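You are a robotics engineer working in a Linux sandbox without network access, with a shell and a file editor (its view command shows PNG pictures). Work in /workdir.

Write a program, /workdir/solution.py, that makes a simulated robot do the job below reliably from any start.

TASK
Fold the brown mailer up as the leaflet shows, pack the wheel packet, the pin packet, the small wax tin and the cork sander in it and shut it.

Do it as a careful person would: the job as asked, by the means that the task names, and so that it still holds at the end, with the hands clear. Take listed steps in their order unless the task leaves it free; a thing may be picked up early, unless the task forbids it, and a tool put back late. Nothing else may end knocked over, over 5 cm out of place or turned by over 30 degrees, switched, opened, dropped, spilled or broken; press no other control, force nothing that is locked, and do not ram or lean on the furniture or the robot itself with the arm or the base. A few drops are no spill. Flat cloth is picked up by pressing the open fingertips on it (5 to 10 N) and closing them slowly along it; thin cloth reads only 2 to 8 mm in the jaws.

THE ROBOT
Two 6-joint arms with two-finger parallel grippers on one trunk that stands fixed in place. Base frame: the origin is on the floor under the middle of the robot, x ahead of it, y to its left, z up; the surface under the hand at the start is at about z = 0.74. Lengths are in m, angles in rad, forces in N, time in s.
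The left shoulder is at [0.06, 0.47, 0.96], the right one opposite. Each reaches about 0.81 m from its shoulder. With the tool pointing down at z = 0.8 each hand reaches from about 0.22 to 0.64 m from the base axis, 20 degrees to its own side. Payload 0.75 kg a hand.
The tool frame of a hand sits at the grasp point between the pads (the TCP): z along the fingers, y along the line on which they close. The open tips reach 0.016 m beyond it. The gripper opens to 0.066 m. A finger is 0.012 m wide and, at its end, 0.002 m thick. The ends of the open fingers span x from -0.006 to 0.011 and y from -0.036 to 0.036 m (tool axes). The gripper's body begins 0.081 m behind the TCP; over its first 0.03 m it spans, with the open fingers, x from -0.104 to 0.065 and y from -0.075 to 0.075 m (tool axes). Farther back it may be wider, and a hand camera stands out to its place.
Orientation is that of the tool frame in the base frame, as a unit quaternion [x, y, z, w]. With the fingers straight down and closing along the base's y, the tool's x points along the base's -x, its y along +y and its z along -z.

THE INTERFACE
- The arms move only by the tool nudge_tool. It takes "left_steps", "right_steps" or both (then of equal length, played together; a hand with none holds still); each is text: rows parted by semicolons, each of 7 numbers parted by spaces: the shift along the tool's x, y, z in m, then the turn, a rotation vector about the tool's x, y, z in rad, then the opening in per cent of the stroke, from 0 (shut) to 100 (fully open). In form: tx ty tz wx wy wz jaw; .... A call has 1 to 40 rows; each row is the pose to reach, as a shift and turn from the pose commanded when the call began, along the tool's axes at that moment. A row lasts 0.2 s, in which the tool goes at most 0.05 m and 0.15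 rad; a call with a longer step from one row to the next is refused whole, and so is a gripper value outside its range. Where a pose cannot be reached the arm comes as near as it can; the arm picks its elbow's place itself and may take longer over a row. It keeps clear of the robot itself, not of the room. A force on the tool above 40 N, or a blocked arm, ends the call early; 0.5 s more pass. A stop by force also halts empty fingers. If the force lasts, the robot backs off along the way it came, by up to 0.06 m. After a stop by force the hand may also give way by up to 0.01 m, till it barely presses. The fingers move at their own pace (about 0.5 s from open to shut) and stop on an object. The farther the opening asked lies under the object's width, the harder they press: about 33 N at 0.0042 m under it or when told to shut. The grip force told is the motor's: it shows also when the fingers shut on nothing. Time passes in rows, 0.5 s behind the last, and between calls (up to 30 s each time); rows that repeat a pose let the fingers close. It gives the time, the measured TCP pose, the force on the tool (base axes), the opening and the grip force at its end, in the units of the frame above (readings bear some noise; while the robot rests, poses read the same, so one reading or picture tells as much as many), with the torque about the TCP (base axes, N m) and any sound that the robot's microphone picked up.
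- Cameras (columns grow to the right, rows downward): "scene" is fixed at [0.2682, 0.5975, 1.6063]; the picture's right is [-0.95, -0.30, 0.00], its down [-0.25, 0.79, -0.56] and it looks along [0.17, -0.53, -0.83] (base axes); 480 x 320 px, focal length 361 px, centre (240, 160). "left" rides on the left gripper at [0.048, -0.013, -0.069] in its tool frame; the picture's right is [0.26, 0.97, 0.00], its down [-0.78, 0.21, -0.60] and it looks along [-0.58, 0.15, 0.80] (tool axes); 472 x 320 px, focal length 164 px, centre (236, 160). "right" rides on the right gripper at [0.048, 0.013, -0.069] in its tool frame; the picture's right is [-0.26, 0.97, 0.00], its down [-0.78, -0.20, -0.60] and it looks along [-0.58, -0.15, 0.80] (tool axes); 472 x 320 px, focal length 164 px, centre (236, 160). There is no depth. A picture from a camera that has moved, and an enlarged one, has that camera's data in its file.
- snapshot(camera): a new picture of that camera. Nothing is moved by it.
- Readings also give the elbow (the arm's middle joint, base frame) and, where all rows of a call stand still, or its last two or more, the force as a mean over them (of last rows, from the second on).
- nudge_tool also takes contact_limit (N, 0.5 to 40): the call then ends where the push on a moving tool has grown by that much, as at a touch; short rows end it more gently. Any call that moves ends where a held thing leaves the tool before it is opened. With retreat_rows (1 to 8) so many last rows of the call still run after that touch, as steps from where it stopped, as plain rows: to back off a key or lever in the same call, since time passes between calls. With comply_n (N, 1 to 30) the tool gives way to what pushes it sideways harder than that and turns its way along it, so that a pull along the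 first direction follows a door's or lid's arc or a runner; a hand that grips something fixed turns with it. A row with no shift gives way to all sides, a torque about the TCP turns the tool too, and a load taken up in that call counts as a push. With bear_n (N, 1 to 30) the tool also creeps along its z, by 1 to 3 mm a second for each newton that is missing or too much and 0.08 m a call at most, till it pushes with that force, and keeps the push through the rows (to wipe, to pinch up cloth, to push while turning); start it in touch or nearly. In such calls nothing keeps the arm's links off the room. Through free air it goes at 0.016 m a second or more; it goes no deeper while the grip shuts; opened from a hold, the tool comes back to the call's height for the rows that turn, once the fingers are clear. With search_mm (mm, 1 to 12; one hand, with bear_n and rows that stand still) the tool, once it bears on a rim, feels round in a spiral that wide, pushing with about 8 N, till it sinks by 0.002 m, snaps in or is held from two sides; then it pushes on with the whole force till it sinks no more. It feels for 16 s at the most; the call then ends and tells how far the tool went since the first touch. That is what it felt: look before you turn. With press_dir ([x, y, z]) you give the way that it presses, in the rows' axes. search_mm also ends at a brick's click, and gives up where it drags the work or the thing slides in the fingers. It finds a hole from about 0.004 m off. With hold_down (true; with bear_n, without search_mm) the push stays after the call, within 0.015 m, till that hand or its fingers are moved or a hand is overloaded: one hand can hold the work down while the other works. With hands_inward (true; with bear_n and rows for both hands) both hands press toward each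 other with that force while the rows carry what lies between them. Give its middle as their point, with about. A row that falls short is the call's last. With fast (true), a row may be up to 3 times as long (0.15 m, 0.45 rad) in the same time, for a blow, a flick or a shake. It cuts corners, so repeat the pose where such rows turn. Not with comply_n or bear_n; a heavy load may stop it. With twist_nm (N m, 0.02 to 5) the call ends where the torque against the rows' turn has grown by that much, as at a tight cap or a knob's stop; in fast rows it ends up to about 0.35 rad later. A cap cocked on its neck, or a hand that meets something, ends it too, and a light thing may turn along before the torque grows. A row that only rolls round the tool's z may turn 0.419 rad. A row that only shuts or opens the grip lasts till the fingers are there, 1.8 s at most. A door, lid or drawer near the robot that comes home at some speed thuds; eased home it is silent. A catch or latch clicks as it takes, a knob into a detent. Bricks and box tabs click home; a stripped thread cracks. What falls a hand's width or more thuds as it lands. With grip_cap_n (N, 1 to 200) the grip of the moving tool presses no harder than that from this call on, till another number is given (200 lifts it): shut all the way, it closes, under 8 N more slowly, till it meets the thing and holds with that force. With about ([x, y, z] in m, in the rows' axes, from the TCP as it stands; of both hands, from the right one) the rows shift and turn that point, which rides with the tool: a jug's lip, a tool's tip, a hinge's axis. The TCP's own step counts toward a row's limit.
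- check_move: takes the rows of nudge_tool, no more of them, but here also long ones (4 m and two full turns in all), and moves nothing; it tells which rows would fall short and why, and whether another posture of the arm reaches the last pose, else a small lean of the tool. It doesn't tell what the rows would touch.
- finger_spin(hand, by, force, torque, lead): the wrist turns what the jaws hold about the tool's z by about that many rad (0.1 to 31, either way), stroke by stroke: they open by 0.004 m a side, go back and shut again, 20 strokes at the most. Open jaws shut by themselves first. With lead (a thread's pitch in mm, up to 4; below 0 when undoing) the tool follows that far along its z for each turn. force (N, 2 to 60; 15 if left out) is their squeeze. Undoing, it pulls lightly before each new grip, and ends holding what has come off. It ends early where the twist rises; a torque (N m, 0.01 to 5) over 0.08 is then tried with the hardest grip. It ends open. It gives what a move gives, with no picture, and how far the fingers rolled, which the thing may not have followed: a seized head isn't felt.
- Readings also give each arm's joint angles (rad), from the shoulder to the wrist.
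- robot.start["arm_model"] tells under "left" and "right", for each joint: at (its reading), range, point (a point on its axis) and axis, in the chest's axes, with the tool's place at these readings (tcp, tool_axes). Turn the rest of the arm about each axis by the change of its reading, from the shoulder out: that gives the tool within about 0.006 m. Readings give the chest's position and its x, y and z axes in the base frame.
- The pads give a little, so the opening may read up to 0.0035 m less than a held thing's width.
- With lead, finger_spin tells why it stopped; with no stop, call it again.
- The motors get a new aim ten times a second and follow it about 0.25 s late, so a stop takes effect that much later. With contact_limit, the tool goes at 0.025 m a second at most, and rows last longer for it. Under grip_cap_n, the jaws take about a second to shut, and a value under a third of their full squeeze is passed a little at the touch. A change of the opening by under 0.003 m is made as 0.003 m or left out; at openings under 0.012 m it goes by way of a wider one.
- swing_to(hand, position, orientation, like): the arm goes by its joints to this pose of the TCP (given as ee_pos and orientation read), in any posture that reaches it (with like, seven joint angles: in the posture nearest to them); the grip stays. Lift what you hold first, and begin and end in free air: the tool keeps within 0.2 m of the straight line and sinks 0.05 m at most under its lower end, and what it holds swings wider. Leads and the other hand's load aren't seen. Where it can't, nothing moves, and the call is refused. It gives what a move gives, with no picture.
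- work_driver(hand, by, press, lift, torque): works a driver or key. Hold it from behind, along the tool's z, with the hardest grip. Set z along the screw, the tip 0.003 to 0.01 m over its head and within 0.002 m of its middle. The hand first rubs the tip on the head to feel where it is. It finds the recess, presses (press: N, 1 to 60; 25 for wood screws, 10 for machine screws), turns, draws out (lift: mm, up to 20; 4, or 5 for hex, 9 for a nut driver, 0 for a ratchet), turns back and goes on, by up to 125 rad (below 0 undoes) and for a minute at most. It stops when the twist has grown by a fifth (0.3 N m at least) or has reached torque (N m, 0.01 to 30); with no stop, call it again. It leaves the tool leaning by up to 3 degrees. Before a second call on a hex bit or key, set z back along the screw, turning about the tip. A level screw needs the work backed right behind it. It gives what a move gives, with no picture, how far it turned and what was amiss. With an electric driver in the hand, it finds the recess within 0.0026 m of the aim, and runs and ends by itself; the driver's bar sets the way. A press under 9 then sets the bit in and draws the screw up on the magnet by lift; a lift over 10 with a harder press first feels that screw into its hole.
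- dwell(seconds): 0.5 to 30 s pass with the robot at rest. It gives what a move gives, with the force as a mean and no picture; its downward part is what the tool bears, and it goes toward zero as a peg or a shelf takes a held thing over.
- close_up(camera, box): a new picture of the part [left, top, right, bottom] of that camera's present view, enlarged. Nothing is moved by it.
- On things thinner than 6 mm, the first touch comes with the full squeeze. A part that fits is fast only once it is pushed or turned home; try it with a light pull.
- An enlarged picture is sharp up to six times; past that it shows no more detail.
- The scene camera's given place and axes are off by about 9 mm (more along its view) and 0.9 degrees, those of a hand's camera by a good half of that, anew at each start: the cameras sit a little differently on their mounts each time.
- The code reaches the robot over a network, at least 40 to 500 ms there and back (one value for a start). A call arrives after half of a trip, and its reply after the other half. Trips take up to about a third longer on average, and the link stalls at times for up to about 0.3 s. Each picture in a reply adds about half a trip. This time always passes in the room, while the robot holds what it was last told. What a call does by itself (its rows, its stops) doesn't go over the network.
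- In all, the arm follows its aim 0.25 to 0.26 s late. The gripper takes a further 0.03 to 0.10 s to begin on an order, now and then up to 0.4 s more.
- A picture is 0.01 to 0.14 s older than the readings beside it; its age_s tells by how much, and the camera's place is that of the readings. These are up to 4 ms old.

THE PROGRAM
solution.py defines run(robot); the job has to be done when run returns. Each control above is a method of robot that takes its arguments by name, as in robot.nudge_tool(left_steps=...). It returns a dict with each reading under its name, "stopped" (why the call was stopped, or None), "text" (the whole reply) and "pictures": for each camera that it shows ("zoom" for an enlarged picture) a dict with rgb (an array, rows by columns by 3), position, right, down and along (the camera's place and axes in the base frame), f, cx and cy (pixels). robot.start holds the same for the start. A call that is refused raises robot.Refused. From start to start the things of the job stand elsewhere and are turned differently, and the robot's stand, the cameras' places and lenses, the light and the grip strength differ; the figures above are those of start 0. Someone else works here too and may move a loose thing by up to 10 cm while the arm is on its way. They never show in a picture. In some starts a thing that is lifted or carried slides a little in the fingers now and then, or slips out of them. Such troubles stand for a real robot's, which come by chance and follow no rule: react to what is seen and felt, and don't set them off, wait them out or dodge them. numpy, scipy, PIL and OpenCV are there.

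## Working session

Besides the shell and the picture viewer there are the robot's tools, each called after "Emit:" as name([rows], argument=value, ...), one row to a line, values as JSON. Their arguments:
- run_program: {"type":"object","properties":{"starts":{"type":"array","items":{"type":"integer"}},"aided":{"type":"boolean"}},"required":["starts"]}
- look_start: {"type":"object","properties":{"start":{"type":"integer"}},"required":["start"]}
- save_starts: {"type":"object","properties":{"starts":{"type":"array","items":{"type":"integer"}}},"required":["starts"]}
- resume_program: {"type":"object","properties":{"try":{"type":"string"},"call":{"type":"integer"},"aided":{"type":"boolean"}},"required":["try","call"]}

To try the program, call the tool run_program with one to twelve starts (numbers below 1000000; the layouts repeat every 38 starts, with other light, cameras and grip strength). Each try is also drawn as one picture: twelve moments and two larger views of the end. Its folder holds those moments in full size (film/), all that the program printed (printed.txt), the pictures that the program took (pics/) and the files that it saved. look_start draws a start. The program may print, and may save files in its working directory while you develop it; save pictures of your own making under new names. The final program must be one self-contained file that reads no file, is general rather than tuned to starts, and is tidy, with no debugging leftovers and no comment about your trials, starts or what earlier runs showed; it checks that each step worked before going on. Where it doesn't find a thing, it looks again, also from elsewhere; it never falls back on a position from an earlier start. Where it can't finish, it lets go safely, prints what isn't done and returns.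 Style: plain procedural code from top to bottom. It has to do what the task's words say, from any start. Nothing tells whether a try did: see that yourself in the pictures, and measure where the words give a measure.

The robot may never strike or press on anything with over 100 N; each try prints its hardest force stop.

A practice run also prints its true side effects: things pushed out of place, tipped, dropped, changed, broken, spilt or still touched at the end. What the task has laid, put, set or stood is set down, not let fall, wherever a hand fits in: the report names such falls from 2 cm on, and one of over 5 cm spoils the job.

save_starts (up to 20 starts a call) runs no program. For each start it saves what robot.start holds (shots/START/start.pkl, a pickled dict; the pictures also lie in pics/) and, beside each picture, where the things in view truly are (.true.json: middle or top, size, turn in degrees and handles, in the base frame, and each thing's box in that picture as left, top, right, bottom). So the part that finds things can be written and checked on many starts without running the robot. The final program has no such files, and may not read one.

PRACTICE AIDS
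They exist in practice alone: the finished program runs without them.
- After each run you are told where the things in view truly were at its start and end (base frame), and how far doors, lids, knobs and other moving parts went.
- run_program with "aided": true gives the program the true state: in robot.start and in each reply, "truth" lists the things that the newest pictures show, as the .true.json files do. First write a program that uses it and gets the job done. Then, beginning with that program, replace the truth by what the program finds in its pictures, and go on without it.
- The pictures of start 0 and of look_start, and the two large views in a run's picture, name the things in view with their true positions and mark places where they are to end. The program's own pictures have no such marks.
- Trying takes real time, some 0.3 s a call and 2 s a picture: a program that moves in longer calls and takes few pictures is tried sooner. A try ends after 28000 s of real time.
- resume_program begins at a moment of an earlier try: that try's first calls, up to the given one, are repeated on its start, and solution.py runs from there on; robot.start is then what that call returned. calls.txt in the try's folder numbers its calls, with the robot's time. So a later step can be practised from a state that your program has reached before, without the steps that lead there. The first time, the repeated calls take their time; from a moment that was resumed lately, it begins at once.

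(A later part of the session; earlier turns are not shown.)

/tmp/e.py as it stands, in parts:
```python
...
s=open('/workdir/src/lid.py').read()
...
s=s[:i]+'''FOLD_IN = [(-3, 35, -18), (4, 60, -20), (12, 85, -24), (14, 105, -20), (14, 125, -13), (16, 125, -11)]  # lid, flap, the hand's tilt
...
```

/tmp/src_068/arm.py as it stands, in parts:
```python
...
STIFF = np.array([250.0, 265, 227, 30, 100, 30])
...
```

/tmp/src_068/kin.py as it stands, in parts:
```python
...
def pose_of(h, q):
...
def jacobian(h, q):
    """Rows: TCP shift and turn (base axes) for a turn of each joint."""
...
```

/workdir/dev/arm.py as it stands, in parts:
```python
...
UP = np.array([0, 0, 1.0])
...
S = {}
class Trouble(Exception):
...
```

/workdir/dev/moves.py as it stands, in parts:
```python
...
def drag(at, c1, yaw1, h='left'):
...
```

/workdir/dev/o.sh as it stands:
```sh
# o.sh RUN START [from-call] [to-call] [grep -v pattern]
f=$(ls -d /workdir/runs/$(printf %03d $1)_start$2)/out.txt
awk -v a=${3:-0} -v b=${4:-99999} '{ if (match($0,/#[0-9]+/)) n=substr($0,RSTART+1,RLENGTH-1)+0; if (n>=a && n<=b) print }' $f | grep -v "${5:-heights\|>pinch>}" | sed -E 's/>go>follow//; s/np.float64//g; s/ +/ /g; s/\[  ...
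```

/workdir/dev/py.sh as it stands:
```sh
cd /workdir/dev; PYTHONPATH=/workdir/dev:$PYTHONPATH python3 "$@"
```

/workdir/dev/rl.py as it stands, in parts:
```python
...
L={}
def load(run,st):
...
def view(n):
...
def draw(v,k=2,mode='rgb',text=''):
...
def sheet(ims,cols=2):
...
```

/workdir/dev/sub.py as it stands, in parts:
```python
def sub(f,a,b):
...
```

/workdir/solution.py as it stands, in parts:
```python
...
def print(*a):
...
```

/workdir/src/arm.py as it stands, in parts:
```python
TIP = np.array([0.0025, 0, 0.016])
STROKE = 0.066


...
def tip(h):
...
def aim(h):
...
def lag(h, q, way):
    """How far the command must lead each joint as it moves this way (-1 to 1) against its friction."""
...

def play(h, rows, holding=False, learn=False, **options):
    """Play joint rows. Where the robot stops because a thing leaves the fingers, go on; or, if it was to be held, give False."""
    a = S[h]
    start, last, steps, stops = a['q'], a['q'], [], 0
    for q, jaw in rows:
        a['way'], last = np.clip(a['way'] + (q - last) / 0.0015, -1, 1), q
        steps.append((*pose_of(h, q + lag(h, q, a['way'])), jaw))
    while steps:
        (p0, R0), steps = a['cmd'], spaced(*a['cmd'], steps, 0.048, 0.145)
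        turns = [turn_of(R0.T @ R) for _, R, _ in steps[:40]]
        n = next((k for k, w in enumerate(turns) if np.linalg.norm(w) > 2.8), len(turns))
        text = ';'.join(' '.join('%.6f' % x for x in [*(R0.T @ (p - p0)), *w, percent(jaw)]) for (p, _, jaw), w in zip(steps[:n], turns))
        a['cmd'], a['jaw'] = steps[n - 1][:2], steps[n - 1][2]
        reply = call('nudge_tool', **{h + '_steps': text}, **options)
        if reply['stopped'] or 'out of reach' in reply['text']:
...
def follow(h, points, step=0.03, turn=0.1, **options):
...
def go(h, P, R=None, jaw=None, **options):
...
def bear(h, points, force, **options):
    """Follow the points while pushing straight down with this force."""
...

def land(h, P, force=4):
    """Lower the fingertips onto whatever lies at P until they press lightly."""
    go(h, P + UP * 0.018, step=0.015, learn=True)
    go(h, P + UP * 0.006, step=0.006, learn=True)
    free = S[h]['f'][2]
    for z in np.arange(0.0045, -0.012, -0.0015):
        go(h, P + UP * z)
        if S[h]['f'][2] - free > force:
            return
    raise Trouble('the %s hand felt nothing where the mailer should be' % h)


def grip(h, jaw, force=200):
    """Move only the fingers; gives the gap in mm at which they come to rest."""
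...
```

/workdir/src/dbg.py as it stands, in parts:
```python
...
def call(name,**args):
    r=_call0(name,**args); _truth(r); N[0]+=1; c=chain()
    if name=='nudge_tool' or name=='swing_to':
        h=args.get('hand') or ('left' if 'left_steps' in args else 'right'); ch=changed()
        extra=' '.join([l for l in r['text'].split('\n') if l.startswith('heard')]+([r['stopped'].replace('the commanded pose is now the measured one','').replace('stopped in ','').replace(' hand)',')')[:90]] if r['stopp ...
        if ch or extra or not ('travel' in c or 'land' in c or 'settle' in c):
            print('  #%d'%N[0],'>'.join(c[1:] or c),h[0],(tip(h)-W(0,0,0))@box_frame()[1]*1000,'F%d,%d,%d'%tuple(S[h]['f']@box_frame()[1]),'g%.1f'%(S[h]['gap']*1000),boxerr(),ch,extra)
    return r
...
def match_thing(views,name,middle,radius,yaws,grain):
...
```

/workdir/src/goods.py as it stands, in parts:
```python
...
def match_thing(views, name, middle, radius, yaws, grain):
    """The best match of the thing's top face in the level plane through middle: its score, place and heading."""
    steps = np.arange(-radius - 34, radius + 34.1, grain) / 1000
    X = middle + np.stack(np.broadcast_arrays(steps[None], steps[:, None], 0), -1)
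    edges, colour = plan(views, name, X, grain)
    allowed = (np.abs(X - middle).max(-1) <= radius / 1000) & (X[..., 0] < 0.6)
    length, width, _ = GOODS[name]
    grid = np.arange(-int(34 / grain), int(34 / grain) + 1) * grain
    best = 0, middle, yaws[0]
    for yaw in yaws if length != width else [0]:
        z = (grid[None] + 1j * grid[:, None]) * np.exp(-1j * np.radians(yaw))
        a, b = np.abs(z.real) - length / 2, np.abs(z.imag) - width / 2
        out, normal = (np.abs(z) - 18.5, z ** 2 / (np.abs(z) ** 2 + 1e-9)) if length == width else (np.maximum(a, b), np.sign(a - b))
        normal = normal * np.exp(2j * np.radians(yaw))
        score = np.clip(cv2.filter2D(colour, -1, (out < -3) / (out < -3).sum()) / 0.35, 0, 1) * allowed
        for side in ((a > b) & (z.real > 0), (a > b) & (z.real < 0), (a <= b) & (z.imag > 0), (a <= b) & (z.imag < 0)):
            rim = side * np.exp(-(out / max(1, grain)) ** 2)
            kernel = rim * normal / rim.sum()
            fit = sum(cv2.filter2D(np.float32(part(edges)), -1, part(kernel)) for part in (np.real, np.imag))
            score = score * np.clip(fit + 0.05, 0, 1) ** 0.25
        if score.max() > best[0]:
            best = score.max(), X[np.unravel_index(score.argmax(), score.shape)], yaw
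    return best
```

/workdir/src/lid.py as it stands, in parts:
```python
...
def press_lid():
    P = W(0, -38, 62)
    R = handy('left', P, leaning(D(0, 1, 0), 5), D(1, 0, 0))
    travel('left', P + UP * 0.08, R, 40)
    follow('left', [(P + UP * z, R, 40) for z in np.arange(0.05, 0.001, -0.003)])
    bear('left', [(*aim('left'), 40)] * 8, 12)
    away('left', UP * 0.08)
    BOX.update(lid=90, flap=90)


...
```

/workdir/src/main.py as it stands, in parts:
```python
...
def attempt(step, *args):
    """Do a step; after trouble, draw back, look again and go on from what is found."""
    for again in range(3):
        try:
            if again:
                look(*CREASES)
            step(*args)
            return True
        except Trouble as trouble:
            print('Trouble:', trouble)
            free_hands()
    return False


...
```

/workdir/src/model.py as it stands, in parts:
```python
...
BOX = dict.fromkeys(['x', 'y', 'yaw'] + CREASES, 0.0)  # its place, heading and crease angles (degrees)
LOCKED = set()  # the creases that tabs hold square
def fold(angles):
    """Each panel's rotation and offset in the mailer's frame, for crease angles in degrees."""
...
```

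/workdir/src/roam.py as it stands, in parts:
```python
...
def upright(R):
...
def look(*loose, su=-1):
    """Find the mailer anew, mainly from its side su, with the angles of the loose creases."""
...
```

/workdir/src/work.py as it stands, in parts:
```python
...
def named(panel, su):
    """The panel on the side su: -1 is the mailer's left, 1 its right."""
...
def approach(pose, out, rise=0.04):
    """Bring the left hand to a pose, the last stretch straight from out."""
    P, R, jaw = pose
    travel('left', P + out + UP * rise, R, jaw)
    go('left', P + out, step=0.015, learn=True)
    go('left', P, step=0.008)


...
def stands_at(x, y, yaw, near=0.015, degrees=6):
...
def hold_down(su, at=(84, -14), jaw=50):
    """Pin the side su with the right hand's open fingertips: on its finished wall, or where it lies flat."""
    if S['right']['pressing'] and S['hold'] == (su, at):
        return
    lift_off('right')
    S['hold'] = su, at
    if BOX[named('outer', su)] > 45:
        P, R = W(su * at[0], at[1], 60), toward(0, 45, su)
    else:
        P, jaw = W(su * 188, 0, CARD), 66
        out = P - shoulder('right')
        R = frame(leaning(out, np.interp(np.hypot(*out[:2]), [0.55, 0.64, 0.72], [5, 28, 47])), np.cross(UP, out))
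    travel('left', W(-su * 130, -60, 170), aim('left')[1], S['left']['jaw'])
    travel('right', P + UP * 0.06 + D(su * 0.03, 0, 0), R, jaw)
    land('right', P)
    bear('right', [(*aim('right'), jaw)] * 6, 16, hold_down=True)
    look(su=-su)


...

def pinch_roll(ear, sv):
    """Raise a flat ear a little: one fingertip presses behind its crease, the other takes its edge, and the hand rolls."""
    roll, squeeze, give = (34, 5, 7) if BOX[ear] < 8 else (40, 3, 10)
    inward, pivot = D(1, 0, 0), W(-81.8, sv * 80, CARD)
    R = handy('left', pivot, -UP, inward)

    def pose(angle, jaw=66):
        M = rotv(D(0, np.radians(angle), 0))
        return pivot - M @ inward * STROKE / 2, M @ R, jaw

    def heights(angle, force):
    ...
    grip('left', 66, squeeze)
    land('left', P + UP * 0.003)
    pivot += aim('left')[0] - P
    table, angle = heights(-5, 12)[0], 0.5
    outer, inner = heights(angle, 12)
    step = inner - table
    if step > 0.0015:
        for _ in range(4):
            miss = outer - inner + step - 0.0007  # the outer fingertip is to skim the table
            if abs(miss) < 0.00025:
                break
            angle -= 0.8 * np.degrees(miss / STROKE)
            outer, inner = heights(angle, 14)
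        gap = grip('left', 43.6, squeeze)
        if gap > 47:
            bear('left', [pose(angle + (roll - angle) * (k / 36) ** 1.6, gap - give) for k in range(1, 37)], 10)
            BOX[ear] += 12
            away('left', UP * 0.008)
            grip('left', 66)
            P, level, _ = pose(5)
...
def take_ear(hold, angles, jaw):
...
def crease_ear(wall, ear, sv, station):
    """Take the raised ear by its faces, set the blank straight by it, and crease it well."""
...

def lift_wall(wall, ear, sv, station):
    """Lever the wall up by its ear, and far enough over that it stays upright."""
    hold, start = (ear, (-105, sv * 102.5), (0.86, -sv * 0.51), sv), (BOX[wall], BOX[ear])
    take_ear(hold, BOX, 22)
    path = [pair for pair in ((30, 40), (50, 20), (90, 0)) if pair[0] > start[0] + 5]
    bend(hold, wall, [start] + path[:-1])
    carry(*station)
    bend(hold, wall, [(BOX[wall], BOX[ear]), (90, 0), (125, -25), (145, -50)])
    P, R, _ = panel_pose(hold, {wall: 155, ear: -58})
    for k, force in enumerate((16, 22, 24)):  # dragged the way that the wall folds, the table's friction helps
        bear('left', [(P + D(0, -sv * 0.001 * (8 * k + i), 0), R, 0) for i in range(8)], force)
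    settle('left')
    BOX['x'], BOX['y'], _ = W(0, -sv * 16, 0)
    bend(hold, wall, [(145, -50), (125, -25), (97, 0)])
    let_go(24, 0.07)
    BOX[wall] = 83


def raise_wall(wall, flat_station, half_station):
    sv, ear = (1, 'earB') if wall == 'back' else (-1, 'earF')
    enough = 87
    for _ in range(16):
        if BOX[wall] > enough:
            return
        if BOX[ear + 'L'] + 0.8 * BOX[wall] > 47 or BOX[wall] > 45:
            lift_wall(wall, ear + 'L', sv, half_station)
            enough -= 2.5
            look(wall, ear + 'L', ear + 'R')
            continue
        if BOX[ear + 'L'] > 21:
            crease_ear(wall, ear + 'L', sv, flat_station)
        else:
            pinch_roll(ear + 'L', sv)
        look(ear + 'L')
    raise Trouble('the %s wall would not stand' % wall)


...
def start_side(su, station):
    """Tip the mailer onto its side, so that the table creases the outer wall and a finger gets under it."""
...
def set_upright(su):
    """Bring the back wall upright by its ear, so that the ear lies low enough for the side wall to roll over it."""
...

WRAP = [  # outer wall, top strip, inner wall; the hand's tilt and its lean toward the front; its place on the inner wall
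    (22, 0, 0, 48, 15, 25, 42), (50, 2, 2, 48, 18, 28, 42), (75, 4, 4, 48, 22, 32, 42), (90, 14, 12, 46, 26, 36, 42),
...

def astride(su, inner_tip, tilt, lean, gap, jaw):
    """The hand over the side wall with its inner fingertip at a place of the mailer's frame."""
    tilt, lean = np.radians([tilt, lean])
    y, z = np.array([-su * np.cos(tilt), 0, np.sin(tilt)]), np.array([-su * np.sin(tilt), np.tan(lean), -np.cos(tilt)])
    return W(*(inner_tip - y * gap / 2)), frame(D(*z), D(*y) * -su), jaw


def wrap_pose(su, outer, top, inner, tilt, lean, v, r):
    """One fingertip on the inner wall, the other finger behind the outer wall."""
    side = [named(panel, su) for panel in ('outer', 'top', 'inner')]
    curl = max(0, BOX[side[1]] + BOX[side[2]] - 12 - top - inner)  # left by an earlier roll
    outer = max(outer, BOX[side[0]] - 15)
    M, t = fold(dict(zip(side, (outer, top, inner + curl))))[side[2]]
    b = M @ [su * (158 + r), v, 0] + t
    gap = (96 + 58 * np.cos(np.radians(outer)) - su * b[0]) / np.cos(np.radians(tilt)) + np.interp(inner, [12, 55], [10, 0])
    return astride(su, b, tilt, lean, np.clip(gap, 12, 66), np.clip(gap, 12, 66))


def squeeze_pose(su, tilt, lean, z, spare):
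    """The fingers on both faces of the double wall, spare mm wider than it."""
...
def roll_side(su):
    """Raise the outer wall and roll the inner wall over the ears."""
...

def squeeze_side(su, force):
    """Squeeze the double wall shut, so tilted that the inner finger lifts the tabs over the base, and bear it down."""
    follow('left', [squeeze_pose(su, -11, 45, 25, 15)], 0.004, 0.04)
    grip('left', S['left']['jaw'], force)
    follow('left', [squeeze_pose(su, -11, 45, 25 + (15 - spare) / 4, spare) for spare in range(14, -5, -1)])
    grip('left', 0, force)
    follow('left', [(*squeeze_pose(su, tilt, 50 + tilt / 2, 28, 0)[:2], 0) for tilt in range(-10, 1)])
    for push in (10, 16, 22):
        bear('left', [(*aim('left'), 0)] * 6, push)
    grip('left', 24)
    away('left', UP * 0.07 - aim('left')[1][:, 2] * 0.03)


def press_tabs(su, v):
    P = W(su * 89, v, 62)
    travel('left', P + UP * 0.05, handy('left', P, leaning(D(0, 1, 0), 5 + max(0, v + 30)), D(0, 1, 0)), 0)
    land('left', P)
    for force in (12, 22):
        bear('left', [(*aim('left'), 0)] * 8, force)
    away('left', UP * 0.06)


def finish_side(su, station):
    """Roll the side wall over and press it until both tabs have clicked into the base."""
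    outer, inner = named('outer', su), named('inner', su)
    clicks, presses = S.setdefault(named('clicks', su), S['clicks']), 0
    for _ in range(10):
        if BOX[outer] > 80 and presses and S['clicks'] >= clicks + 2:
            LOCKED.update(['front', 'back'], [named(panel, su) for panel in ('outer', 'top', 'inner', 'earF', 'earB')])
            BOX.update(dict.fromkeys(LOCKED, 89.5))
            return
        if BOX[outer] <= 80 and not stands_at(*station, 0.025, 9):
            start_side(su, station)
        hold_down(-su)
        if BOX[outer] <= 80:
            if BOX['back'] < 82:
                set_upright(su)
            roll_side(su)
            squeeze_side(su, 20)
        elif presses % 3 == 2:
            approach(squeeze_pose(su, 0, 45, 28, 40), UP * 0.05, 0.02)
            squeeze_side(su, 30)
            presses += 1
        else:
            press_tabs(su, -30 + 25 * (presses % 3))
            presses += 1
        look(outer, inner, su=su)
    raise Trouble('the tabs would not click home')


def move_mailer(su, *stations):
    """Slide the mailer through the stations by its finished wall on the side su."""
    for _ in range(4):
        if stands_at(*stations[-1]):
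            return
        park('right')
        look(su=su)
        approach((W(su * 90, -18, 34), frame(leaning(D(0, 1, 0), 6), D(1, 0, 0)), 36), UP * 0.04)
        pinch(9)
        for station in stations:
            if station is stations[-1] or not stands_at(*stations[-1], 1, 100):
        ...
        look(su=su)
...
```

```bash
cd /workdir; dev/o.sh 76 7 302 326 ">look>\|travel\|>pinch>"; echo; dev/o.sh 76 36 409 428 ">look>\|travel\|>pinch>"; echo;  dev/o.sh 76 26 770 830 ">look>\|travel\|>pinch>" | cut -c1-130
```

```text
 #303 lift_wall>take_ear>approach l [-124. -126.8 15. ] F3,0,4 g21.7 | box 5 -1 -0 y0 t0 
 #304 lift_wall>take_ear>approach l [-97. -103.7 13.9] F1,-1,0 g21.7 | box 5 -1 -0 y0 t0 
 #307 lift_wall>bend>lead>follow l [-99.7 -90.8 33.9] F2,-4,3 g2.8 | box 7 5 4 y0 t3 earFL=40 front=18 
 #308 lift_wall>bend>lead>follow l [-104.4 -81.2 41.5] F4,-4,4 g5.3 | box 4 15 7 y0 t7 earFL=21 front=22 
 #309 lift_wall>carry>follow l [-102.8 -82.3 41.9] F-2,3,-2 g5.6 | box 4 16 8 y1 t7 
 #310 lift_wall>bend>lead>follow l [-102.4 -58.2 47.3] F4,-4,4 g8.4 | box -2 37 4 y6 t3 earFL=7 front=48 
 #311 lift_wall>bend>lead>follow l [-103.9 -32.6 48.8] F0,-1,1 g6.8 | box -8 57 -0 y9 t0 earFL=-25 front=77 
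 #312 lift_wall>bend>lead>follow l [-102. -20.2 51.4] F-3,-1,12 g3.1 | box -10 67 -0 y7 t0 earFL=-61 front=83 
 #313 lift_wall>bear>follow l [-98.1 -10.1 51.2] F0,-12,20 g3.4 | box -13 84 1 y12 t0 earFL=-64 
 #314 lift_wall>bear>follow l [-96. -0.5 51.3] F1,-14,23 g3.7 | box -19 99 1 y16 t0 earFL=-60 
 #315 lift_wall>bear>follow l [-96.8 7.4 51. ] F2,-15,27 g3.7 | box -24 111 1 y20 t0 earFL=-55 
 #317 lift_wall>bend>lead>follow l [-98. -27.9 56.2] F6,-4,20 g4.3 | box -4 77 30 y13 t12 earFL=-43 outerL=3 topL=5 front=70 innerL=4 back=82 
 #318 lift_wall>bend>lead>follow l [-105.3 -49.7 56.1] F3,-9,18 g3.4 | box 41 -23 20 y-34 t12 earFL=-60 front=39 topL=1 innerL=1 
 #319 lift_wall>let_go>grip l [-105.8 -51.9 47.2] F2,-4,5 g24.5 | box 40 -25 1 y-31 t0 earFL=-4 outerL=1 
 #320 lift_wall>let_go>away l [-164.6 -46.7 81.2] F3,-4,1 g24.5 | box 40 -25 1 y-31 t0 
#326 LOOK BAD (542, 27) 0.379 0.281 -142.6 | box 5 3 1 y-0 t0 front=40(39) earFR=1 earFL=-4(-4)

 #410 lift_wall>take_ear>approach l [-122.2 -128.2 14.5] F1,-1,2 g22.0 | box 7 6 1 y-1 t0 
 #411 lift_wall>take_ear>approach l [-100.3 -102.4 14. ] F2,-1,0 g22.0 | box 6 6 -0 y-2 t0 
 #414 lift_wall>bend>lead>follow l [-103.3 -90.5 34.3] F2,-3,4 g2.7 | box 7 10 3 y-1 t3 earFL=40 front=21 
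 #415 lift_wall>bend>lead>follow l [-102.9 -80.1 41.4] F4,-3,3 g3.4 | box 7 18 4 y0 t3 earFL=21 front=36 
 #416 lift_wall>carry>follow l [-102.5 -82.2 42.1] F-3,4,-2 g3.4 | box 7 18 4 y1 t4 
 #417 lift_wall>bend>lead>follow l [-106.1 -56.2 47.8] F2,-3,4 g4.3 | box 4 23 1 y2 t1 earFL=2 front=75 
 #418 lift_wall>bend>lead>follow l [-106.3 -34.3 45.6] F0,0,-1 g2.0 | box 2 16 1 y3 t1 earFL=-24 front=121 
 #419 lift_wall>bend>lead>follow l [-103.3 -23.6 42.1] F-3,4,0 g2.0 | box 2 17 1 y3 t1 earFL=-50 front=139 
 #420 lift_wall>bear>follow l [-101.4 -13.4 34.3] F0,-10,17 g2.2 | box 2 22 -0 y4 t0 earFL=-54 front=150 
 #421 lift_wall>bear>follow l [-101.1 -5.2 30.1] F2,-12,22 g2.5 | box 3 26 1 y4 t1 front=156 
 #422 lift_wall>bear>follow l [-100.8 4.6 28.4] F1,-14,26 g2.4 | box 4 31 5 y2 t3 earFL=-60 outerL=3 front=158 
 #424 lift_wall>bend>lead>follow l [-102.4 -34.7 43. ] F3,-3,2 g2.0 | box 8 2 1 y-3 t0 earFL=-28 outerL=0 front=125 
 #425 lift_wall>bend>lead>follow l [-104.3 -50.4 47.9] F3,-3,2 g2.0 | box 9 3 1 y-3 t0 earFL=-4 front=97 
 #426 lift_wall>let_go>grip l [-104.6 -50.8 47.7] F3,-3,2 g23.9 | box 9 3 -0 y-3 t0 front=92 
 #427 lift_wall>let_go>away l [-165.1 -46.1 82.5] F6,-4,1 g23.9 | box 9 3 -0 y-3 t0 

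#770 MATCH small wax tin 3 120 0.82 [378.2 380.8 757. ] 0 err [-1.8 -0.2 -4. ] 11
#770 MATCH small wax tin 3 120 0.59 [378.2 380.8 773. ] 0 err [-1.8 -0.2 12. ] 11
#770 MATCH small wax tin 3 10 0.89 [376.2 379.8 760. ] 0 err [-3.8 -1.2 -1. ] 11
#770 MATCH cork sander 3 14 0.39 [369.2 373.8 760. ] 170 err [-59.8 464.8 -14. ] -1
#770 STEP pack pin packet
#780 MATCH pin packet 3 200 0.38 [528. -84. 758.] 10 err [7. 2. -16.] 0
#780 MATCH pin packet 3 200 0.57 [518. -88. 774.] 10 err [-3. -2. 0.] 0
#780 MATCH pin packet 3 10 0.63 [517. -87. 774.] 10 err [-4. -1. 0.] 0
#789 MATCH pin packet 3 120 0.47 [517. -85. 758.] 10 err [-4. 1. -16.] 0
#789 MATCH pin packet 3 120 0.65 [517. -87. 774.] 10 err [-4. -1. 0.] 0
#789 MATCH pin packet 3 10 0.81 [518. -87. 774.] 10 err [-3. -1. 0.] 0
#795 MATCH pin packet 1 30 0.08 [504. -89. 774.] 4 err [-17. -3. 0.] -6
#804 MATCH pin packet 3 120 0.49 [518. -87. 758.] 10 err [-3. -1. -16.] 0
#804 MATCH pin packet 3 120 0.66 [518. -87. 774.] 10 err [-3. -1. 0.] 0
#804 MATCH pin packet 3 10 0.80 [518. -87. 774.] 10 err [-3. -1. 0.] 0
#810 MATCH pin packet 1 30 0.08 [500. -84. 774.] 16 err [-21. 2. 0.] 6
#819 MATCH pin packet 3 120 0.48 [518. -87. 758.] 10 err [-3. -1. -16.] 0
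#819 MATCH pin packet 3 120 0.67 [518. -87. 774.] 10 err [-3. -1. 0.] 0
#819 MATCH pin packet 3 10 0.80 [518. -87. 774.] 10 err [-3. -1. 0.] 0
#825 MATCH pin packet 1 30 0.07 [501. -91. 774.] 4 err [-20. -5. 0.] -6
```

```bash
cd /workdir; grep -n "0.86\|\.86" runs/0{40,44,54,65,67}_*/solution.py | cut -c1-220; grep -h "lift_wall>bend\|lift_wall>bear" runs/067_start28/out.txt runs/065_start36/out.txt 2>/dev/null | sed -E 's/>go>follow//; s/ +/ /g; s/lift_wall>//' | cut -c1-110 | head -34
```

```text
runs/067_start28/solution.py:990:    hold, start = (ear, (-101, sv * 103), (0.86, -sv * 0.51), sv), (BOX[wall], BOX[ear])
 #152 bend>lead l [-101.2 89.6 33.9] F-1,6,-2 g2.2 | box 9 2 3 y-1 t2 earBL=41 back=24 front=2 
 #153 bend>lead l [-103.2 80.8 36.2] F1,0,4 g2.5 | box 8 -2 1 y-2 t1 earBL=22 back=44 
 #155 bend>lead l [-105.2 57.8 47.3] F-2,5,-2 g2.2 | box 4 -5 3 y-7 t2 earBL=6 back=85 
 #156 bend>lead l [-103.1 38.2 42.3] F-2,5,-2 g2.0 | box 7 -8 2 y-7 t1 earBL=-20 back=121 
 #157 bend>lead l [-98.7 30.8 39.2] F-2,5,0 g2.0 | box 8 -8 1 y-6 t0 earBL=-47 back=138 
 #158 bear l [-97.4 35.8 36.9] F-2,-2,16 g2.1 | box 5 -11 1 y-11 t0 earBL=-51 back=142 
 #159 bear l [-98.9 34. 32.5] F-2,-8,28 g2.9 | box 4 -11 1 y-12 t0 earBL=-46 back=146 
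 #161 bend>lead l [-103. 36.6 37.7] F2,-4,2 g2.0 | box -8 -33 2 y-22 t1 earBL=-7 back=120 
 #162 bend>lead l [-105. 53.2 45.2] F0,3,2 g2.0 | box 8 -7 26 y-9 t10 earBL=6 topL=6 innerL=3 back=99 
 #270 bend>lead l [-101.5 -86.9 30.1] F3,-4,4 g2.2 | box 7 7 2 y-1 t2 earFL=40 front=26 
 #271 bend>lead l [-101.8 -78.5 36.6] F3,-3,3 g2.4 | box 7 10 3 y0 t2 earFL=21 front=44 
 #273 bend>lead l [-103.5 -55.5 42.8] F3,-5,2 g2.1 | box 6 12 2 y2 t1 earFL=2 front=87 
 #274 bend>lead l [-103.3 -35.8 41. ] F1,-1,-1 g2.0 | box 6 12 2 y1 t2 earFL=-24 front=122 
 #275 bend>lead l [-98.3 -27.9 37.1] F0,-1,0 g2.1 | box 6 13 2 y1 t1 earFL=-49 front=139 earFR=-4 
 #276 bear l [-97.6 -22.7 31.6] F1,-9,20 g2.1 | box 7 16 1 y1 t0 earFL=-56 front=148 earFR=-25 
 #277 bear l [-97.5 -20.1 28.5] F-2,-3,23 g2.4 | box 7 16 -0 y1 t0 front=152 earFR=-38 
 #279 bend>lead l [-101.8 -36.8 38.9] F3,-4,1 g2.0 | box 8 5 2 y-2 t1 earFL=-26 front=124 earFR=-19 
 #280 bend>lead l [-103.9 -50.9 42. ] F4,-4,1 g2.0 | box 7 4 2 y-2 t1 earFL=-2 front=97 
```

```bash
cd /workdir; grep -n "def lift_wall" -A12 runs/065_*/solution.py | grep -n "hold\|path\|bend" | cut -c1-200 | head -8; grep -n -i "diag" dev/steps.py dev/exp_full.py dev/moves.py dev/exp_walls.py | cut -c1-220 | head; ls runs | grep "06[4-9]"; grep -h "lift_wall>bend\|lift_wall>bear" runs/065_*/out.txt runs/066_*/out.txt 2>/dev/null | sed -E 's/>go>follow//; s/ +/ /g; s/lift_wall>//' | cut -c1-110 | head -18; for r in 076_start36 076_start7 076_start9 076_start26 069_start28; do python3 - <<EOF
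import pickle
print("$r", pickle.load(open('/workdir/shots/%d/start.pkl'%int("$r".split('start')[1]),'rb')).get('left_finger_force'))
EOF
done
```

```text
3:runs/065_start28/solution.py-967-    hold, start = (ear, (-104, sv * 98), (0.84, -sv * 0.54), sv), (BOX[wall], BOX[ear])
4:runs/065_start28/solution.py-968-    take_ear(hold, BOX, 26)
5:runs/065_start28/solution.py-969-    path = [pair for pair in ((30, 40), (50, 20), (90, 0)) if pair[0] > start[0] + 5]
6:runs/065_start28/solution.py-970-    bend(hold, wall, [start] + path[:-1])
8:runs/065_start28/solution.py-972-    bend(hold, wall, [(BOX[wall], BOX[ear]), (90, 0), (125, -25), (145, -50)])
10:runs/065_start28/solution.py-974-        bear('left', [panel_pose(hold, {wall: 152, ear: -58})] * 8, force)
12:runs/065_start28/solution.py-976-    bend(hold, wall, [(145, -50), (125, -25), (97, 0)])
17:runs/065_start36/solution.py-967-    hold, start = (ear, (-104, sv * 98), (0.84, -sv * 0.54), sv), (BOX[wall], BOX[ear])
064_start12
064_start26
064_start28
064_start36
064_start7
064_start9
065_start28
065_start36
065_start7
066_start28
066_start36
067_start28
068_start28
069_start28
069_start36
 #152 bend>lead l [-101.2 89.6 33.9] F-1,6,-2 g2.2 | box 9 2 3 y-1 t2 earBL=41 back=24 front=2 
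 #153 bend>lead l [-103.2 80.8 36.2] F1,0,4 g2.5 | box 8 -2 1 y-2 t1 earBL=22 back=44 
 #155 bend>lead l [-105.2 57.8 47.3] F-2,5,-2 g2.2 | box 4 -5 3 y-7 t2 earBL=6 back=85 
 #156 bend>lead l [-103.1 38.2 42.3] F-2,5,-2 g2.0 | box 7 -8 2 y-7 t1 earBL=-20 back=121 
 #157 bend>lead l [-98.7 30.8 39.2] F-2,5,0 g2.0 | box 8 -8 1 y-6 t0 earBL=-47 back=138 
 #158 bear l [-97.4 35.8 36.9] F-2,-2,16 g2.1 | box 5 -11 1 y-11 t0 earBL=-51 back=142 
 #159 bear l [-98.9 34. 32.5] F-2,-8,28 g2.9 | box 4 -11 1 y-12 t0 earBL=-46 back=146 
 #161 bend>lead l [-103. 36.6 37.7] F2,-4,2 g2.0 | box -8 -33 2 y-22 t1 earBL=-7 back=120 
 #162 bend>lead l [-105. 53.2 45.2] F0,3,2 g2.0 | box 8 -7 26 y-9 t10 earBL=6 topL=6 innerL=3 back=99 
 #270 bend>lead l [-101.5 -86.9 30.1] F3,-4,4 g2.2 | box 7 7 2 y-1 t2 earFL=40 front=26 
 #271 bend>lead l [-101.8 -78.5 36.6] F3,-3,3 g2.4 | box 7 10 3 y0 t2 earFL=21 front=44 
 #273 bend>lead l [-103.5 -55.5 42.8] F3,-5,2 g2.1 | box 6 12 2 y2 t1 earFL=2 front=87 
 #274 bend>lead l [-103.3 -35.8 41. ] F1,-1,-1 g2.0 | box 6 12 2 y1 t2 earFL=-24 front=122 
 #275 bend>lead l [-98.3 -27.9 37.1] F0,-1,0 g2.1 | box 6 13 2 y1 t1 earFL=-49 front=139 earFR=-4 
 #276 bear l [-97.6 -22.7 31.6] F1,-9,20 g2.1 | box 7 16 1 y1 t0 earFL=-56 front=148 earFR=-25 
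 #277 bear l [-97.5 -20.1 28.5] F-2,-3,23 g2.4 | box 7 16 -0 y1 t0 front=152 earFR=-38 
 #279 bend>lead l [-101.8 -36.8 38.9] F3,-4,1 g2.0 | box 8 5 2 y-2 t1 earFL=-26 front=124 earFR=-19 
 #280 bend>lead l [-103.9 -50.9 42. ] F4,-4,1 g2.0 | box 7 4 2 y-2 t1 earFL=-2 front=97 
076_start36 0.0
076_start7 0.0
076_start9 0.1
076_start26 0.1
069_start28 0.0
```

```bash
cd /workdir; cat > dev/pr.py <<'EOF'
"""pinch-roll stats"""
import sys,glob,re
for r in sys.argv[1:]:
  for d in sorted(glob.glob('/workdir/runs/%03d_start*'%int(r))):
    o=[]; cur=None
    for l in open(d+'/out.txt'):
        if 'pinch_roll' in l:
            if cur is None: cur=dict(h=0,g='-',F='',pk='')
            if 'heights' in l: cur['h']+=1
            elif 'pinch_roll>grip' in l and cur['h'] and cur['g']=='-': cur['g']=re.search(r' g([\d.]+)',l)[1]; cur['F']=re.search(r'F-?\d+,-?\d+,(-?\d+)',l)[1]
            elif 'pinch_roll>bear' in l: m=re.search(r'ear.L=(-?\d+)',l); cur['pk']=m[1] if m else '.'; cur['g']+='>'+re.search(r' g([\d.]+)',l)[1]
        elif 'LOOK' in l and cur:
            m=re.search(r'ear(.)L=-?\d+\((-?\d+)',l)
            o.append('%s[h%d F%s g%s pk%s]%s'%(m[1] if m else '?',cur['h'],cur['F'],cur['g'],cur['pk'],m[2] if m else '?')); cur=None
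    print(d[-11:],' '.join(o[:9]))
EOF
python3 dev/pr.py 65 66 69 76
```

```text
065_start28 
065_start36 B[h5 F18 g64.4>58.2 pk43]17 B[h4 F8 g57.0>48.4 pk64]30 F[h6 F20 g59.4>51.2 pk2]2 F[h4 F24 g59.4>53.2 pk41]15 F[h4 F21 g58.0>51.4 pk62]28
/065_start7 B[h4 F13 g59.8>53.6 pk39]14 B[h3 F18 g56.7>49.6 pk60]27 F[h4 F21 g58.6>52.4 pk38]14 F[h5 F18 g60.8>52.1 pk61]27
066_start28 B[h4 F5 g55.8>51.4 pk38]14 B[h3 F31 g62.5>50.8 pk57]25 F[h4 F17 g57.4>52.2 pk39]14 F[h3 F15 g56.8>47.8 pk56]27
066_start36 B[h4 F15 g61.5>56.6 pk42]16 B[h4 F15 g59.4>47.7 pk62]28 F[h4 F15 g58.7>53.3 pk40]15 F[h4 F14 g58.1>48.4 pk60]28
069_start28 B[h4 F16 g58.9>54.8 pk40]15 B[h3 F24 g55.2>47.2 pk57]27 F[h4 F8 g55.7>50.2 pk37]13 F[h5 F16 g57.6>47.4 pk57]26
069_start36 B[h5 F19 g62.6>56.3 pk41]16 B[h4 F22 g57.3>50.5 pk65]30 F[h4 F12 g58.2>52.6 pk40]15 F[h5 F16 g58.9>48.7 pk56]25
076_start26 B[h4 F12 g59.4>52.5 pk4]4 B[h3 F7 g59.1>51.5 pk41]16 B[h3 F6 g55.8>47.2 pk58]28 F[h4 F17 g60.1>52.8 pk9]9 F[h6 F14 g58.7>48.5 pk52]24
076_start36 B[h4 F15 g62.3>56.7 pk42]16 B[h5 F11 g57.0>49.8 pk65]30 F[h4 F18 g58.2>50.7 pk2]2 F[h4 F15 g59.4>51.1 pk.]3 F[h4 F22 g59.1>51.2 pk4]4 F[h4 F27 g58.7>51.2 pk.]4 F[h4 F15 g59.1>53.1 pk44]17 F[h4 F21 g61.3>49.1 pk53]23
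/076_start7 B[h4 F17 g62.3>55.8 pk41]16 B[h3 F27 g60.1>48.7 pk61]29 F[h5 F17 g57.0>51.5 pk39]16 F[h4 F18 g55.8>50.8 pk60]27 F[h3 F19 g64.5>55.8 pk.]-0 F[h3 F18 g64.8>55.8 pk.]-0 F[h5 F20 g64.5>56.1 pk.]-0 F[h3 F19 g62.9>53.9 pk.]-0 F[h4 F15 g62.9>54.2 pk.]-0
/076_start9 ?[h3 F g- pk]? B[h4 F10 g59.3>52.3 pk38]14 B[h6 F14 g59.0>47.5 pk56]25 F[h5 F22 g60.1>53.0 pk6]6 F[h4 F15 g58.6>54.7 pk46]19 F[h6 F16 g56.8>46.6 pk58]27
```

```bash
cd /workdir; cat > /tmp/a.py <<'EOF'
from rl import *
load(76,26)
ims=[]
for n in (795,):
    v=view(n); ims+= [draw(v,1),draw(v,1,'m')]
sheet(ims)
EOF
dev/py.sh /tmp/a.py
```

```text
(no output)
```

View /tmp/v.png

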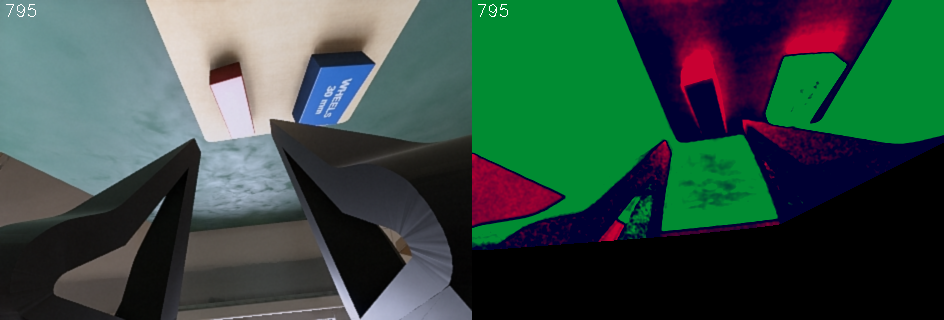

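```bash
cd /workdir; cat > /tmp/e.py <<'EOF'
from sub import sub
sub('goods.py',"score = np.clip(cv2.filter2D(colour, -1, (out < -3) / (out < -3).sum()) / 0.35, 0, 1) * allowed",
 "score = np.clip(cv2.filter2D(colour, -1, (out < -3) / (out < -3).sum()) / 0.35, glare, 1) * allowed")
sub('goods.py',"    best = 0, middle, yaws[0]\n","    best, glare = (0, middle, yaws[0]), 0.7 * (len(views) == 1)  # a single view may show no colour for glare\n")
# closed-loop approach
sub('work.py','''    go('left', P + out, step=0.015, learn=True)
    go('left', P, step=0.008)
''','''    for share, step in ((1, 0.015), (0.45, 0.008), (0, 0.008)):
        go('left', P + out * share, step=step, learn=True)
    if np.linalg.norm(P - tip('left')) > 0.0015:
        go('left', P)
''')
sub('work.py','''def lift_wall(wall, ear, sv, station):
    """Lever the wall up by its ear, and far enough over that it stays upright."""
    hold, start = (ear, (-105, sv * 102.5), (0.86, -sv * 0.51), sv), (BOX[wall], BOX[ear])
    take_ear(hold, BOX, 22)
    path = [pair for pair in ((30, 40), (50, 20), (90, 0)) if pair[0] > start[0] + 5]
''','''def lift_wall(wall, ear, sv, station):
    """Lever the wall up by its ear, and far enough over that it stays upright."""
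    start = BOX[wall], BOX[ear]
    hold = ear, (-104, sv * (97 if BOX[wall] < 45 else 102)), (0.85, -sv * 0.53), sv  # a deep grip to raise it, a long lever to bend it
    take_ear(hold, BOX, 24)
    path = [pair for pair in ((10, 46), (28, 31), (50, 14), (90, 0)) if pair[0] > start[0] + 5]
''')
sub('work.py','''def pinch_roll(ear, sv):''','''def pinch_roll(ear, sv, failures):''')
sub('work.py',"(34, 5, 7) if BOX[ear] < 8 else (40, 3, 10)","(34, 5 + failures % 3, 7) if BOX[ear] < 8 else (40, 3 + failures % 3, 10)")
sub('work.py',"miss = outer - inner + step - 0.0007 ","miss = outer - inner + step - 0.0007 + 0.0003 * (failures % 2) ")
sub('work.py',"angle -= 0.8 * np.degrees(miss / STROKE)","angle -= np.clip(0.8 * np.degrees(miss / STROKE), -1.5, 1.5)")
sub('work.py','''    enough = 87
    for _ in range(16):''','''    enough, failures = 87, 0
    for _ in range(20):''')
sub('work.py','''        if BOX[ear + 'L'] > 21:
            crease_ear(wall, ear + 'L', sv, flat_station)
        else:
            pinch_roll(ear + 'L', sv)
        look(ear + 'L')
''','''        before = BOX[ear + 'L']
        if before > 21:
            crease_ear(wall, ear + 'L', sv, flat_station)
        else:
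            pinch_roll(ear + 'L', sv, failures)
        look(ear + 'L')
        failures = 0 if BOX[ear + 'L'] > before + 5 else failures + 1
''')
# vertical bear
sub('arm.py',"STROKE = 0.066\n","STIFF = np.array([250.0, 265, 227, 30, 100, 30])  # of the joints, in N m per rad\nSTROKE = 0.066\n")
sub('arm.py',"def play(h, rows, holding=False, learn=False, **options):","def play(h, rows, holding=False, learn=False, push=0, **options):")
sub('arm.py',"steps.append((*pose_of(h, q + lag(h, q, a['way'])), jaw))","steps.append((*pose_of(h, q + lag(h, q, a['way']) - (jacobian(h, q)[2] * push / STIFF if push else 0)), jaw))")
sub('arm.py','''def land(h, P, force=4):''','''def press(h, force, rows=6, **options):
    """Push straight down on the spot, with the command leading each soft joint so that the fingers don't drag."""
    bear(h, [(*aim(h), S[h]['jaw'])] * rows, force, push=0.8 * force, **options)


def land(h, P, force=4):''')
sub('work.py',"bear('right', [(*aim('right'), jaw)] * 6, 16, hold_down=True)","press('right', 16, hold_down=True)")
sub('work.py',"        bear('left', [(*aim('left'), 0)] * 8, force)\n","        press('left', force, 8)\n")
sub('lid.py',"bear('left', [(*aim('left'), 40)] * 8, 12)","press('left', 12, 8)")
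sub('work.py','''    """Squeeze the double wall shut, so tilted that the inner finger lifts the tabs over the base, and bear it down."""
''','''    """Squeeze the double wall shut, so tilted that the inner finger lifts the tabs over the base; then rock it down."""
    clicks = S['clicks']
''')
sub('work.py','''    follow('left', [(*squeeze_pose(su, tilt, 50 + tilt / 2, 28, 0)[:2], 0) for tilt in range(-10, 1)])
    for push in (10, 16, 22):
        bear('left', [(*aim('left'), 0)] * 6, push)
''','''    rock = [(*squeeze_pose(su, tilt, 50 + tilt / 2, 28, 0)[:2], 0) for tilt in range(-11, 4)]
    follow('left', rock)
    for k, push in enumerate((12, 18, 18, 22, 22, 24, 24)):  # rocking inward, the inner finger draws its wall down
        bear('left', rock[::-1] if k % 2 == 0 else rock, push, push=0.8 * push)
        if S['clicks'] > clicks:
            break
''')
sub('main.py',"for again in range(3):","for again in range(5):")
sub('dbg.py',"'g%.1f'%(S[h]['gap']*1000),","'g%.1f'%(S[h]['gap']*1000),")
EOF
dev/py.sh /tmp/e.py; cat > /tmp/a.py <<'EOF'
from rl import *
for run,st,n,name in ((76,26,795,'pin packet'),(72,28,635,'small wax tin')):
    load(run,st); v=view(n); p,y=L['v'][n]['things'][name]
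    print(match_thing([v],name,p,30,y+np.arange(-6,7,3),1),p, match_thing([v],name,p+[.05,.05,0],30,y+np.arange(-6,7,3),1)[0])
    if run==72: sheet([draw(v,1),draw(v,1,'m')])
EOF
dev/py.sh /tmp/a.py
```

```text
(np.float32(0.4557653), array([ 0.52, -0.09,  0.77]), np.float64(10.0)) [ 0.52 -0.09  0.77] 0.10298194
(np.float32(0.63619816), array([0.31, 0.1 , 0.76]), 0) [0.31 0.1  0.76] 0.11908257
```

```bash
cd /workdir; cat > /tmp/e.py <<'EOF'
from sub import sub
sub('arm.py','''def press(h, force, rows=6, **options):
    """Push straight down on the spot, with the command leading each soft joint so that the fingers don't drag."""
    bear(h, [(*aim(h), S[h]['jaw'])] * rows, force, push=0.8 * force, **options)
''','''def press(h, force, points=None, **options):
    """As bear, by default on the spot, with the command leading each soft joint so that the fingers don't drag."""
    points = points or [(*aim(h), S[h]['jaw'])] * 7
    follow(h, points[:1] * 2, push=0.8 * force)
    bear(h, points, force, push=0.8 * force, **options)
''')
sub('work.py',"press('left', force, 8)","press('left', force)")
sub('lid.py',"press('left', 12, 8)","press('left', 12)")
sub('work.py',"bear('left', rock[::-1] if k % 2 == 0 else rock, push, push=0.8 * push)","press('left', push, rock[::-1] if k % 2 == 0 else rock)")
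s=open('/workdir/src/work.py').read()
i=s.index('WRAP = ['); j=s.index('def astride')
s=s[:i]+'''WRAP = [  # outer wall, top strip, inner wall; the hand's lean toward the front; its place on the inner wall
    (22, 0, 0, 15, 25, 42), (50, 2, 2, 18, 28, 42), (75, 4, 4, 22, 32, 42), (90, 14, 12, 26, 36, 42),
    (90, 45, 12, 32, 40, 42), (90, 65, 12, 38, 42, 42), (90, 90, 15, 42, 42, 40), (90, 90, 45, 45, 42, 38)]


'''+s[j:]
i=s.index('def finish_side'); j=s.index('def move_mailer')
s=s[:i]+'''def finish_side(su, station):
    """Roll the side wall over and press it until both tabs have clicked into the base."""
    outer, inner = named('outer', su), named('inner', su)
    clicks = S.setdefault(named('clicks', su), S['clicks'])
    for tries in range(8):
        if S['clicks'] >= clicks + 2:
            break
        if tries:
            look(outer, inner, su=su)
        if BOX[outer] <= 75 and not stands_at(*station, 0.025, 9):
            start_side(su, station)
        hold_down(-su)
        if BOX[outer] <= 75:
            if BOX['back'] < 82:
                set_upright(su)
            roll_side(su)
            squeeze_side(su)
        elif tries % 3:
            press_tabs(su, 25 * (tries % 3) - 55)
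        else:
            approach(squeeze_pose(su, 0, 45, 28, 40), UP * 0.05, 0.02)
            squeeze_side(su)
    else:
        raise Trouble('the tabs would not click home')
    LOCKED.update(['front', 'back'], [named(panel, su) for panel in ('outer', 'top', 'inner', 'earF', 'earB')])
    BOX.update(dict.fromkeys(LOCKED, 89.5))
    look(su=su)
    hold_down(-su)
    press_tabs(su, -30)
    look(su=su)


'''+s[j:]
s=s.replace("def squeeze_side(su, force):","def squeeze_side(su):").replace("grip('left', S['left']['jaw'], force)","grip('left', S['left']['jaw'], 20)").replace("grip('left', 0, force)","grip('left', 0, 20)")
s=s.replace("def wrap_pose(su, outer, top, inner, tilt, lean, v, r):","def wrap_pose(su, outer, top, inner, lean, v, r):")
s=s.replace("""    M, t = fold(dict(zip(side, (outer, top, inner + curl))))[side[2]]
""","""    tilt = np.interp(outer + top + inner + curl, [83, 116, 147, 167, 195, 225], [48, 46, 40, 32, 18, 2])
    M, t = fold(dict(zip(side, (outer, top, inner + curl))))[side[2]]
""")
open('/workdir/src/work.py','w').write(s)
EOF
dev/py.sh /tmp/e.py; dev/o.sh 76 26 357 445 "heights\|>pinch>\|>look>\|approach>travel\|MATCH" | cut -c1-130 | awk 'NR<=12 || /LOOK|Trouble/'
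```

```text
#357 LOOK ok (742, 0) 0.410 0.305 -115.2 | box -2 1 -0 y-1 t0 front=92(92) earFR=-29 earFL=-3(-4)
#357 STEP fold_ears -1
 #359 hold_down>travel r [216.8 0.7 62.5] F8,0,1 g66.0 | box -2 1 -0 y-1 t0 earBR=-23 
 #368 hold_down>bear>follow r [182. -0.1 6.2] F11,0,14 g66.0 | box -6 -1 1 y0 t0 
#374 LOOK ok (770, 14) 0.412 0.311 -114.9 | box -1 0 1 y-0 t0 
 #376 approach l [-176.1 86.6 51.8] F3,-5,1 g0.0 | box -2 -0 1 y-0 t0 
 #377 approach l [-129.4 75.7 18.7] F-5,8,-3 g0.0 | box -2 -0 1 y-0 t0 
 #378 follow l [-62.1 34.9 22.8] F1,-4,3 g0.0 | box -3 -0 1 y-0 t0 earBL=149 back=76 
 #379 follow l [-111.4 24.8 22.9] F2,-4,1 g0.0 | box -3 0 1 y-0 t0 earBL=83 
 #380 away l [-156.8 25.4 79.8] F0,0,-3 g0.0 | box -3 0 1 y-0 t0 
 #382 approach l [-87.6 -79.7 42. ] F0,0,2 g58.1 | box -3 0 1 y-0 t0 
 #383 approach l [-90.8 -66.3 41.9] F1,-4,0 g58.1 | box -3 0 1 y-0 t0 
#392 LOOK ok (983, 7) 0.430 0.306 -120.2 | box -1 1 1 y0 t0 earFL=1(7) earBL=82
#404 LOOK ok (1004, 7) 0.446 0.286 -126.6 | box -1 0 1 y-0 t0 earFL=0 earBL=82
#416 LOOK ok (858, 9) 0.460 0.276 -131.5 | box -2 -0 2 y-0 t1 earFL=7 earBL=81
#428 LOOK ok (844, 20) 0.462 0.275 -132.4 | box -2 -0 1 y-1 t0 earFL=80 earBL=82
Trouble: the ears would not stay in
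#442 LOOK BAD (806, 31) 0.460 0.274 -132.2 | box -2 0 1 y0 t0 
#445 LOOK ok (1204, 56) 0.460 0.274 -132.5 | box -2 1 1 y0 t0 
```

```bash
cd /workdir; dev/o.sh 76 26 383 428 ">look>\|approach>travel\|MATCH" | cut -c1-140; grep -h "fold_ears>follow\|fold_ears>approach>go" runs/076_start36/out.txt runs/076_start9/out.txt | sed -E 's/>go>follow//; s/ +/ /g' | grep -v "g0.0" | cut -c1-130
```

```text
 #383 approach l [-90.8 -66.3 41.9] F1,-4,0 g58.1 | box -3 0 1 y-0 t0 
 #384 follow l [-64.5 -46.6 40.7] F-1,3,-3 g23.1 | box -4 19 1 y-5 t0 front=102 earFL=6 earBR=-21 
 #385 follow l [-84.4 -46.3 40.8] F0,4,-2 g60.1 | box -4 20 1 y-5 t0 front=100 
 #386 away l [-85.4 -44.4 113. ] F0,0,-3 g60.1 | box -4 20 1 y-5 t0 front=92 
 #387 look>gaze>travel l [-47.1 -121.8 221.5] F-1,4,1 g66.0 | box -4 20 1 y-5 t0 back=84 
#392 LOOK ok (983, 7) 0.430 0.306 -120.2 | box -1 1 1 y0 t0 earFL=1(7) earBL=82
 #394 approach l [-88.4 -78. 40.1] F0,1,1 g59.1 | box -1 1 1 y0 t0 
 #395 approach l [-90.6 -65. 41.5] F2,-4,1 g59.1 | box -1 1 1 y0 t0 
 #396 follow l [-91.8 -40.5 56.7] F-24,2,8 g23.8 | box 1 11 8 y-3 t4 earFL=42 outerR=4 outerL=-16 front=109 topL=6 
 #397 follow l [-84.4 -45. 40.9] F-1,4,-3 g59.7 | box 8 24 1 y-7 t0 earFL=7 outerR=0 front=92 outerL=-1 topL=1 
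 #398 away l [-85. -45. 112.] F0,0,-3 g59.7 | box 8 24 1 y-7 t0 
#404 LOOK ok (1004, 7) 0.446 0.286 -126.6 | box -1 0 1 y-0 t0 earFL=0 earBL=82
 #406 approach l [-88.5 -79.6 38. ] F-1,0,3 g58.7 | box -2 -0 1 y-0 t0 
 #407 approach l [-90.6 -64.1 42.1] F2,-4,2 g58.7 | box -2 -0 1 y-0 t0 front=94 
 #408 follow l [-64.1 -46.8 42.7] F-3,4,-1 g22.1 | box -2 15 1 y-4 t0 front=104 
 #409 follow l [-84.6 -46.9 41. ] F-1,5,-2 g59.4 | box -2 17 1 y-5 t0 front=102 
 #410 away l [-86.4 -44. 115. ] F0,0,-3 g59.7 | box -2 17 2 y-5 t1 front=92 
 #411 look>gaze>travel l [-48.5 -122.2 220.9] F-2,4,0 g65.7 | box -2 17 2 y-5 t1 back=87 
#416 LOOK ok (858, 9) 0.460 0.276 -131.5 | box -2 -0 2 y-0 t1 earFL=7 earBL=81
 #418 approach l [-88.4 -80.7 37.8] F0,0,1 g58.7 | box -3 -1 2 y-0 t1 
 #419 approach l [-92.3 -64.8 42.2] F2,-5,1 g58.7 | box -3 -1 1 y-0 t1 
 #420 follow l [-65.2 -47.9 41.9] F-4,5,-3 g21.1 | box -2 2 1 y-1 t0 earFL=149 front=89 
 #421 follow l [-84.4 -46.6 40.9] F-2,5,-3 g59.4 | box -2 2 1 y-1 t0 earFL=81 
 #422 away l [-87.9 -44.5 115.3] F0,0,-3 g59.4 | box -2 2 1 y-1 t0 
#428 LOOK ok (844, 20) 0.462 0.275 -132.4 | box -2 -0 1 y-1 t0 earFL=80 earBL=82
Trouble: the ears would not stay in
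```

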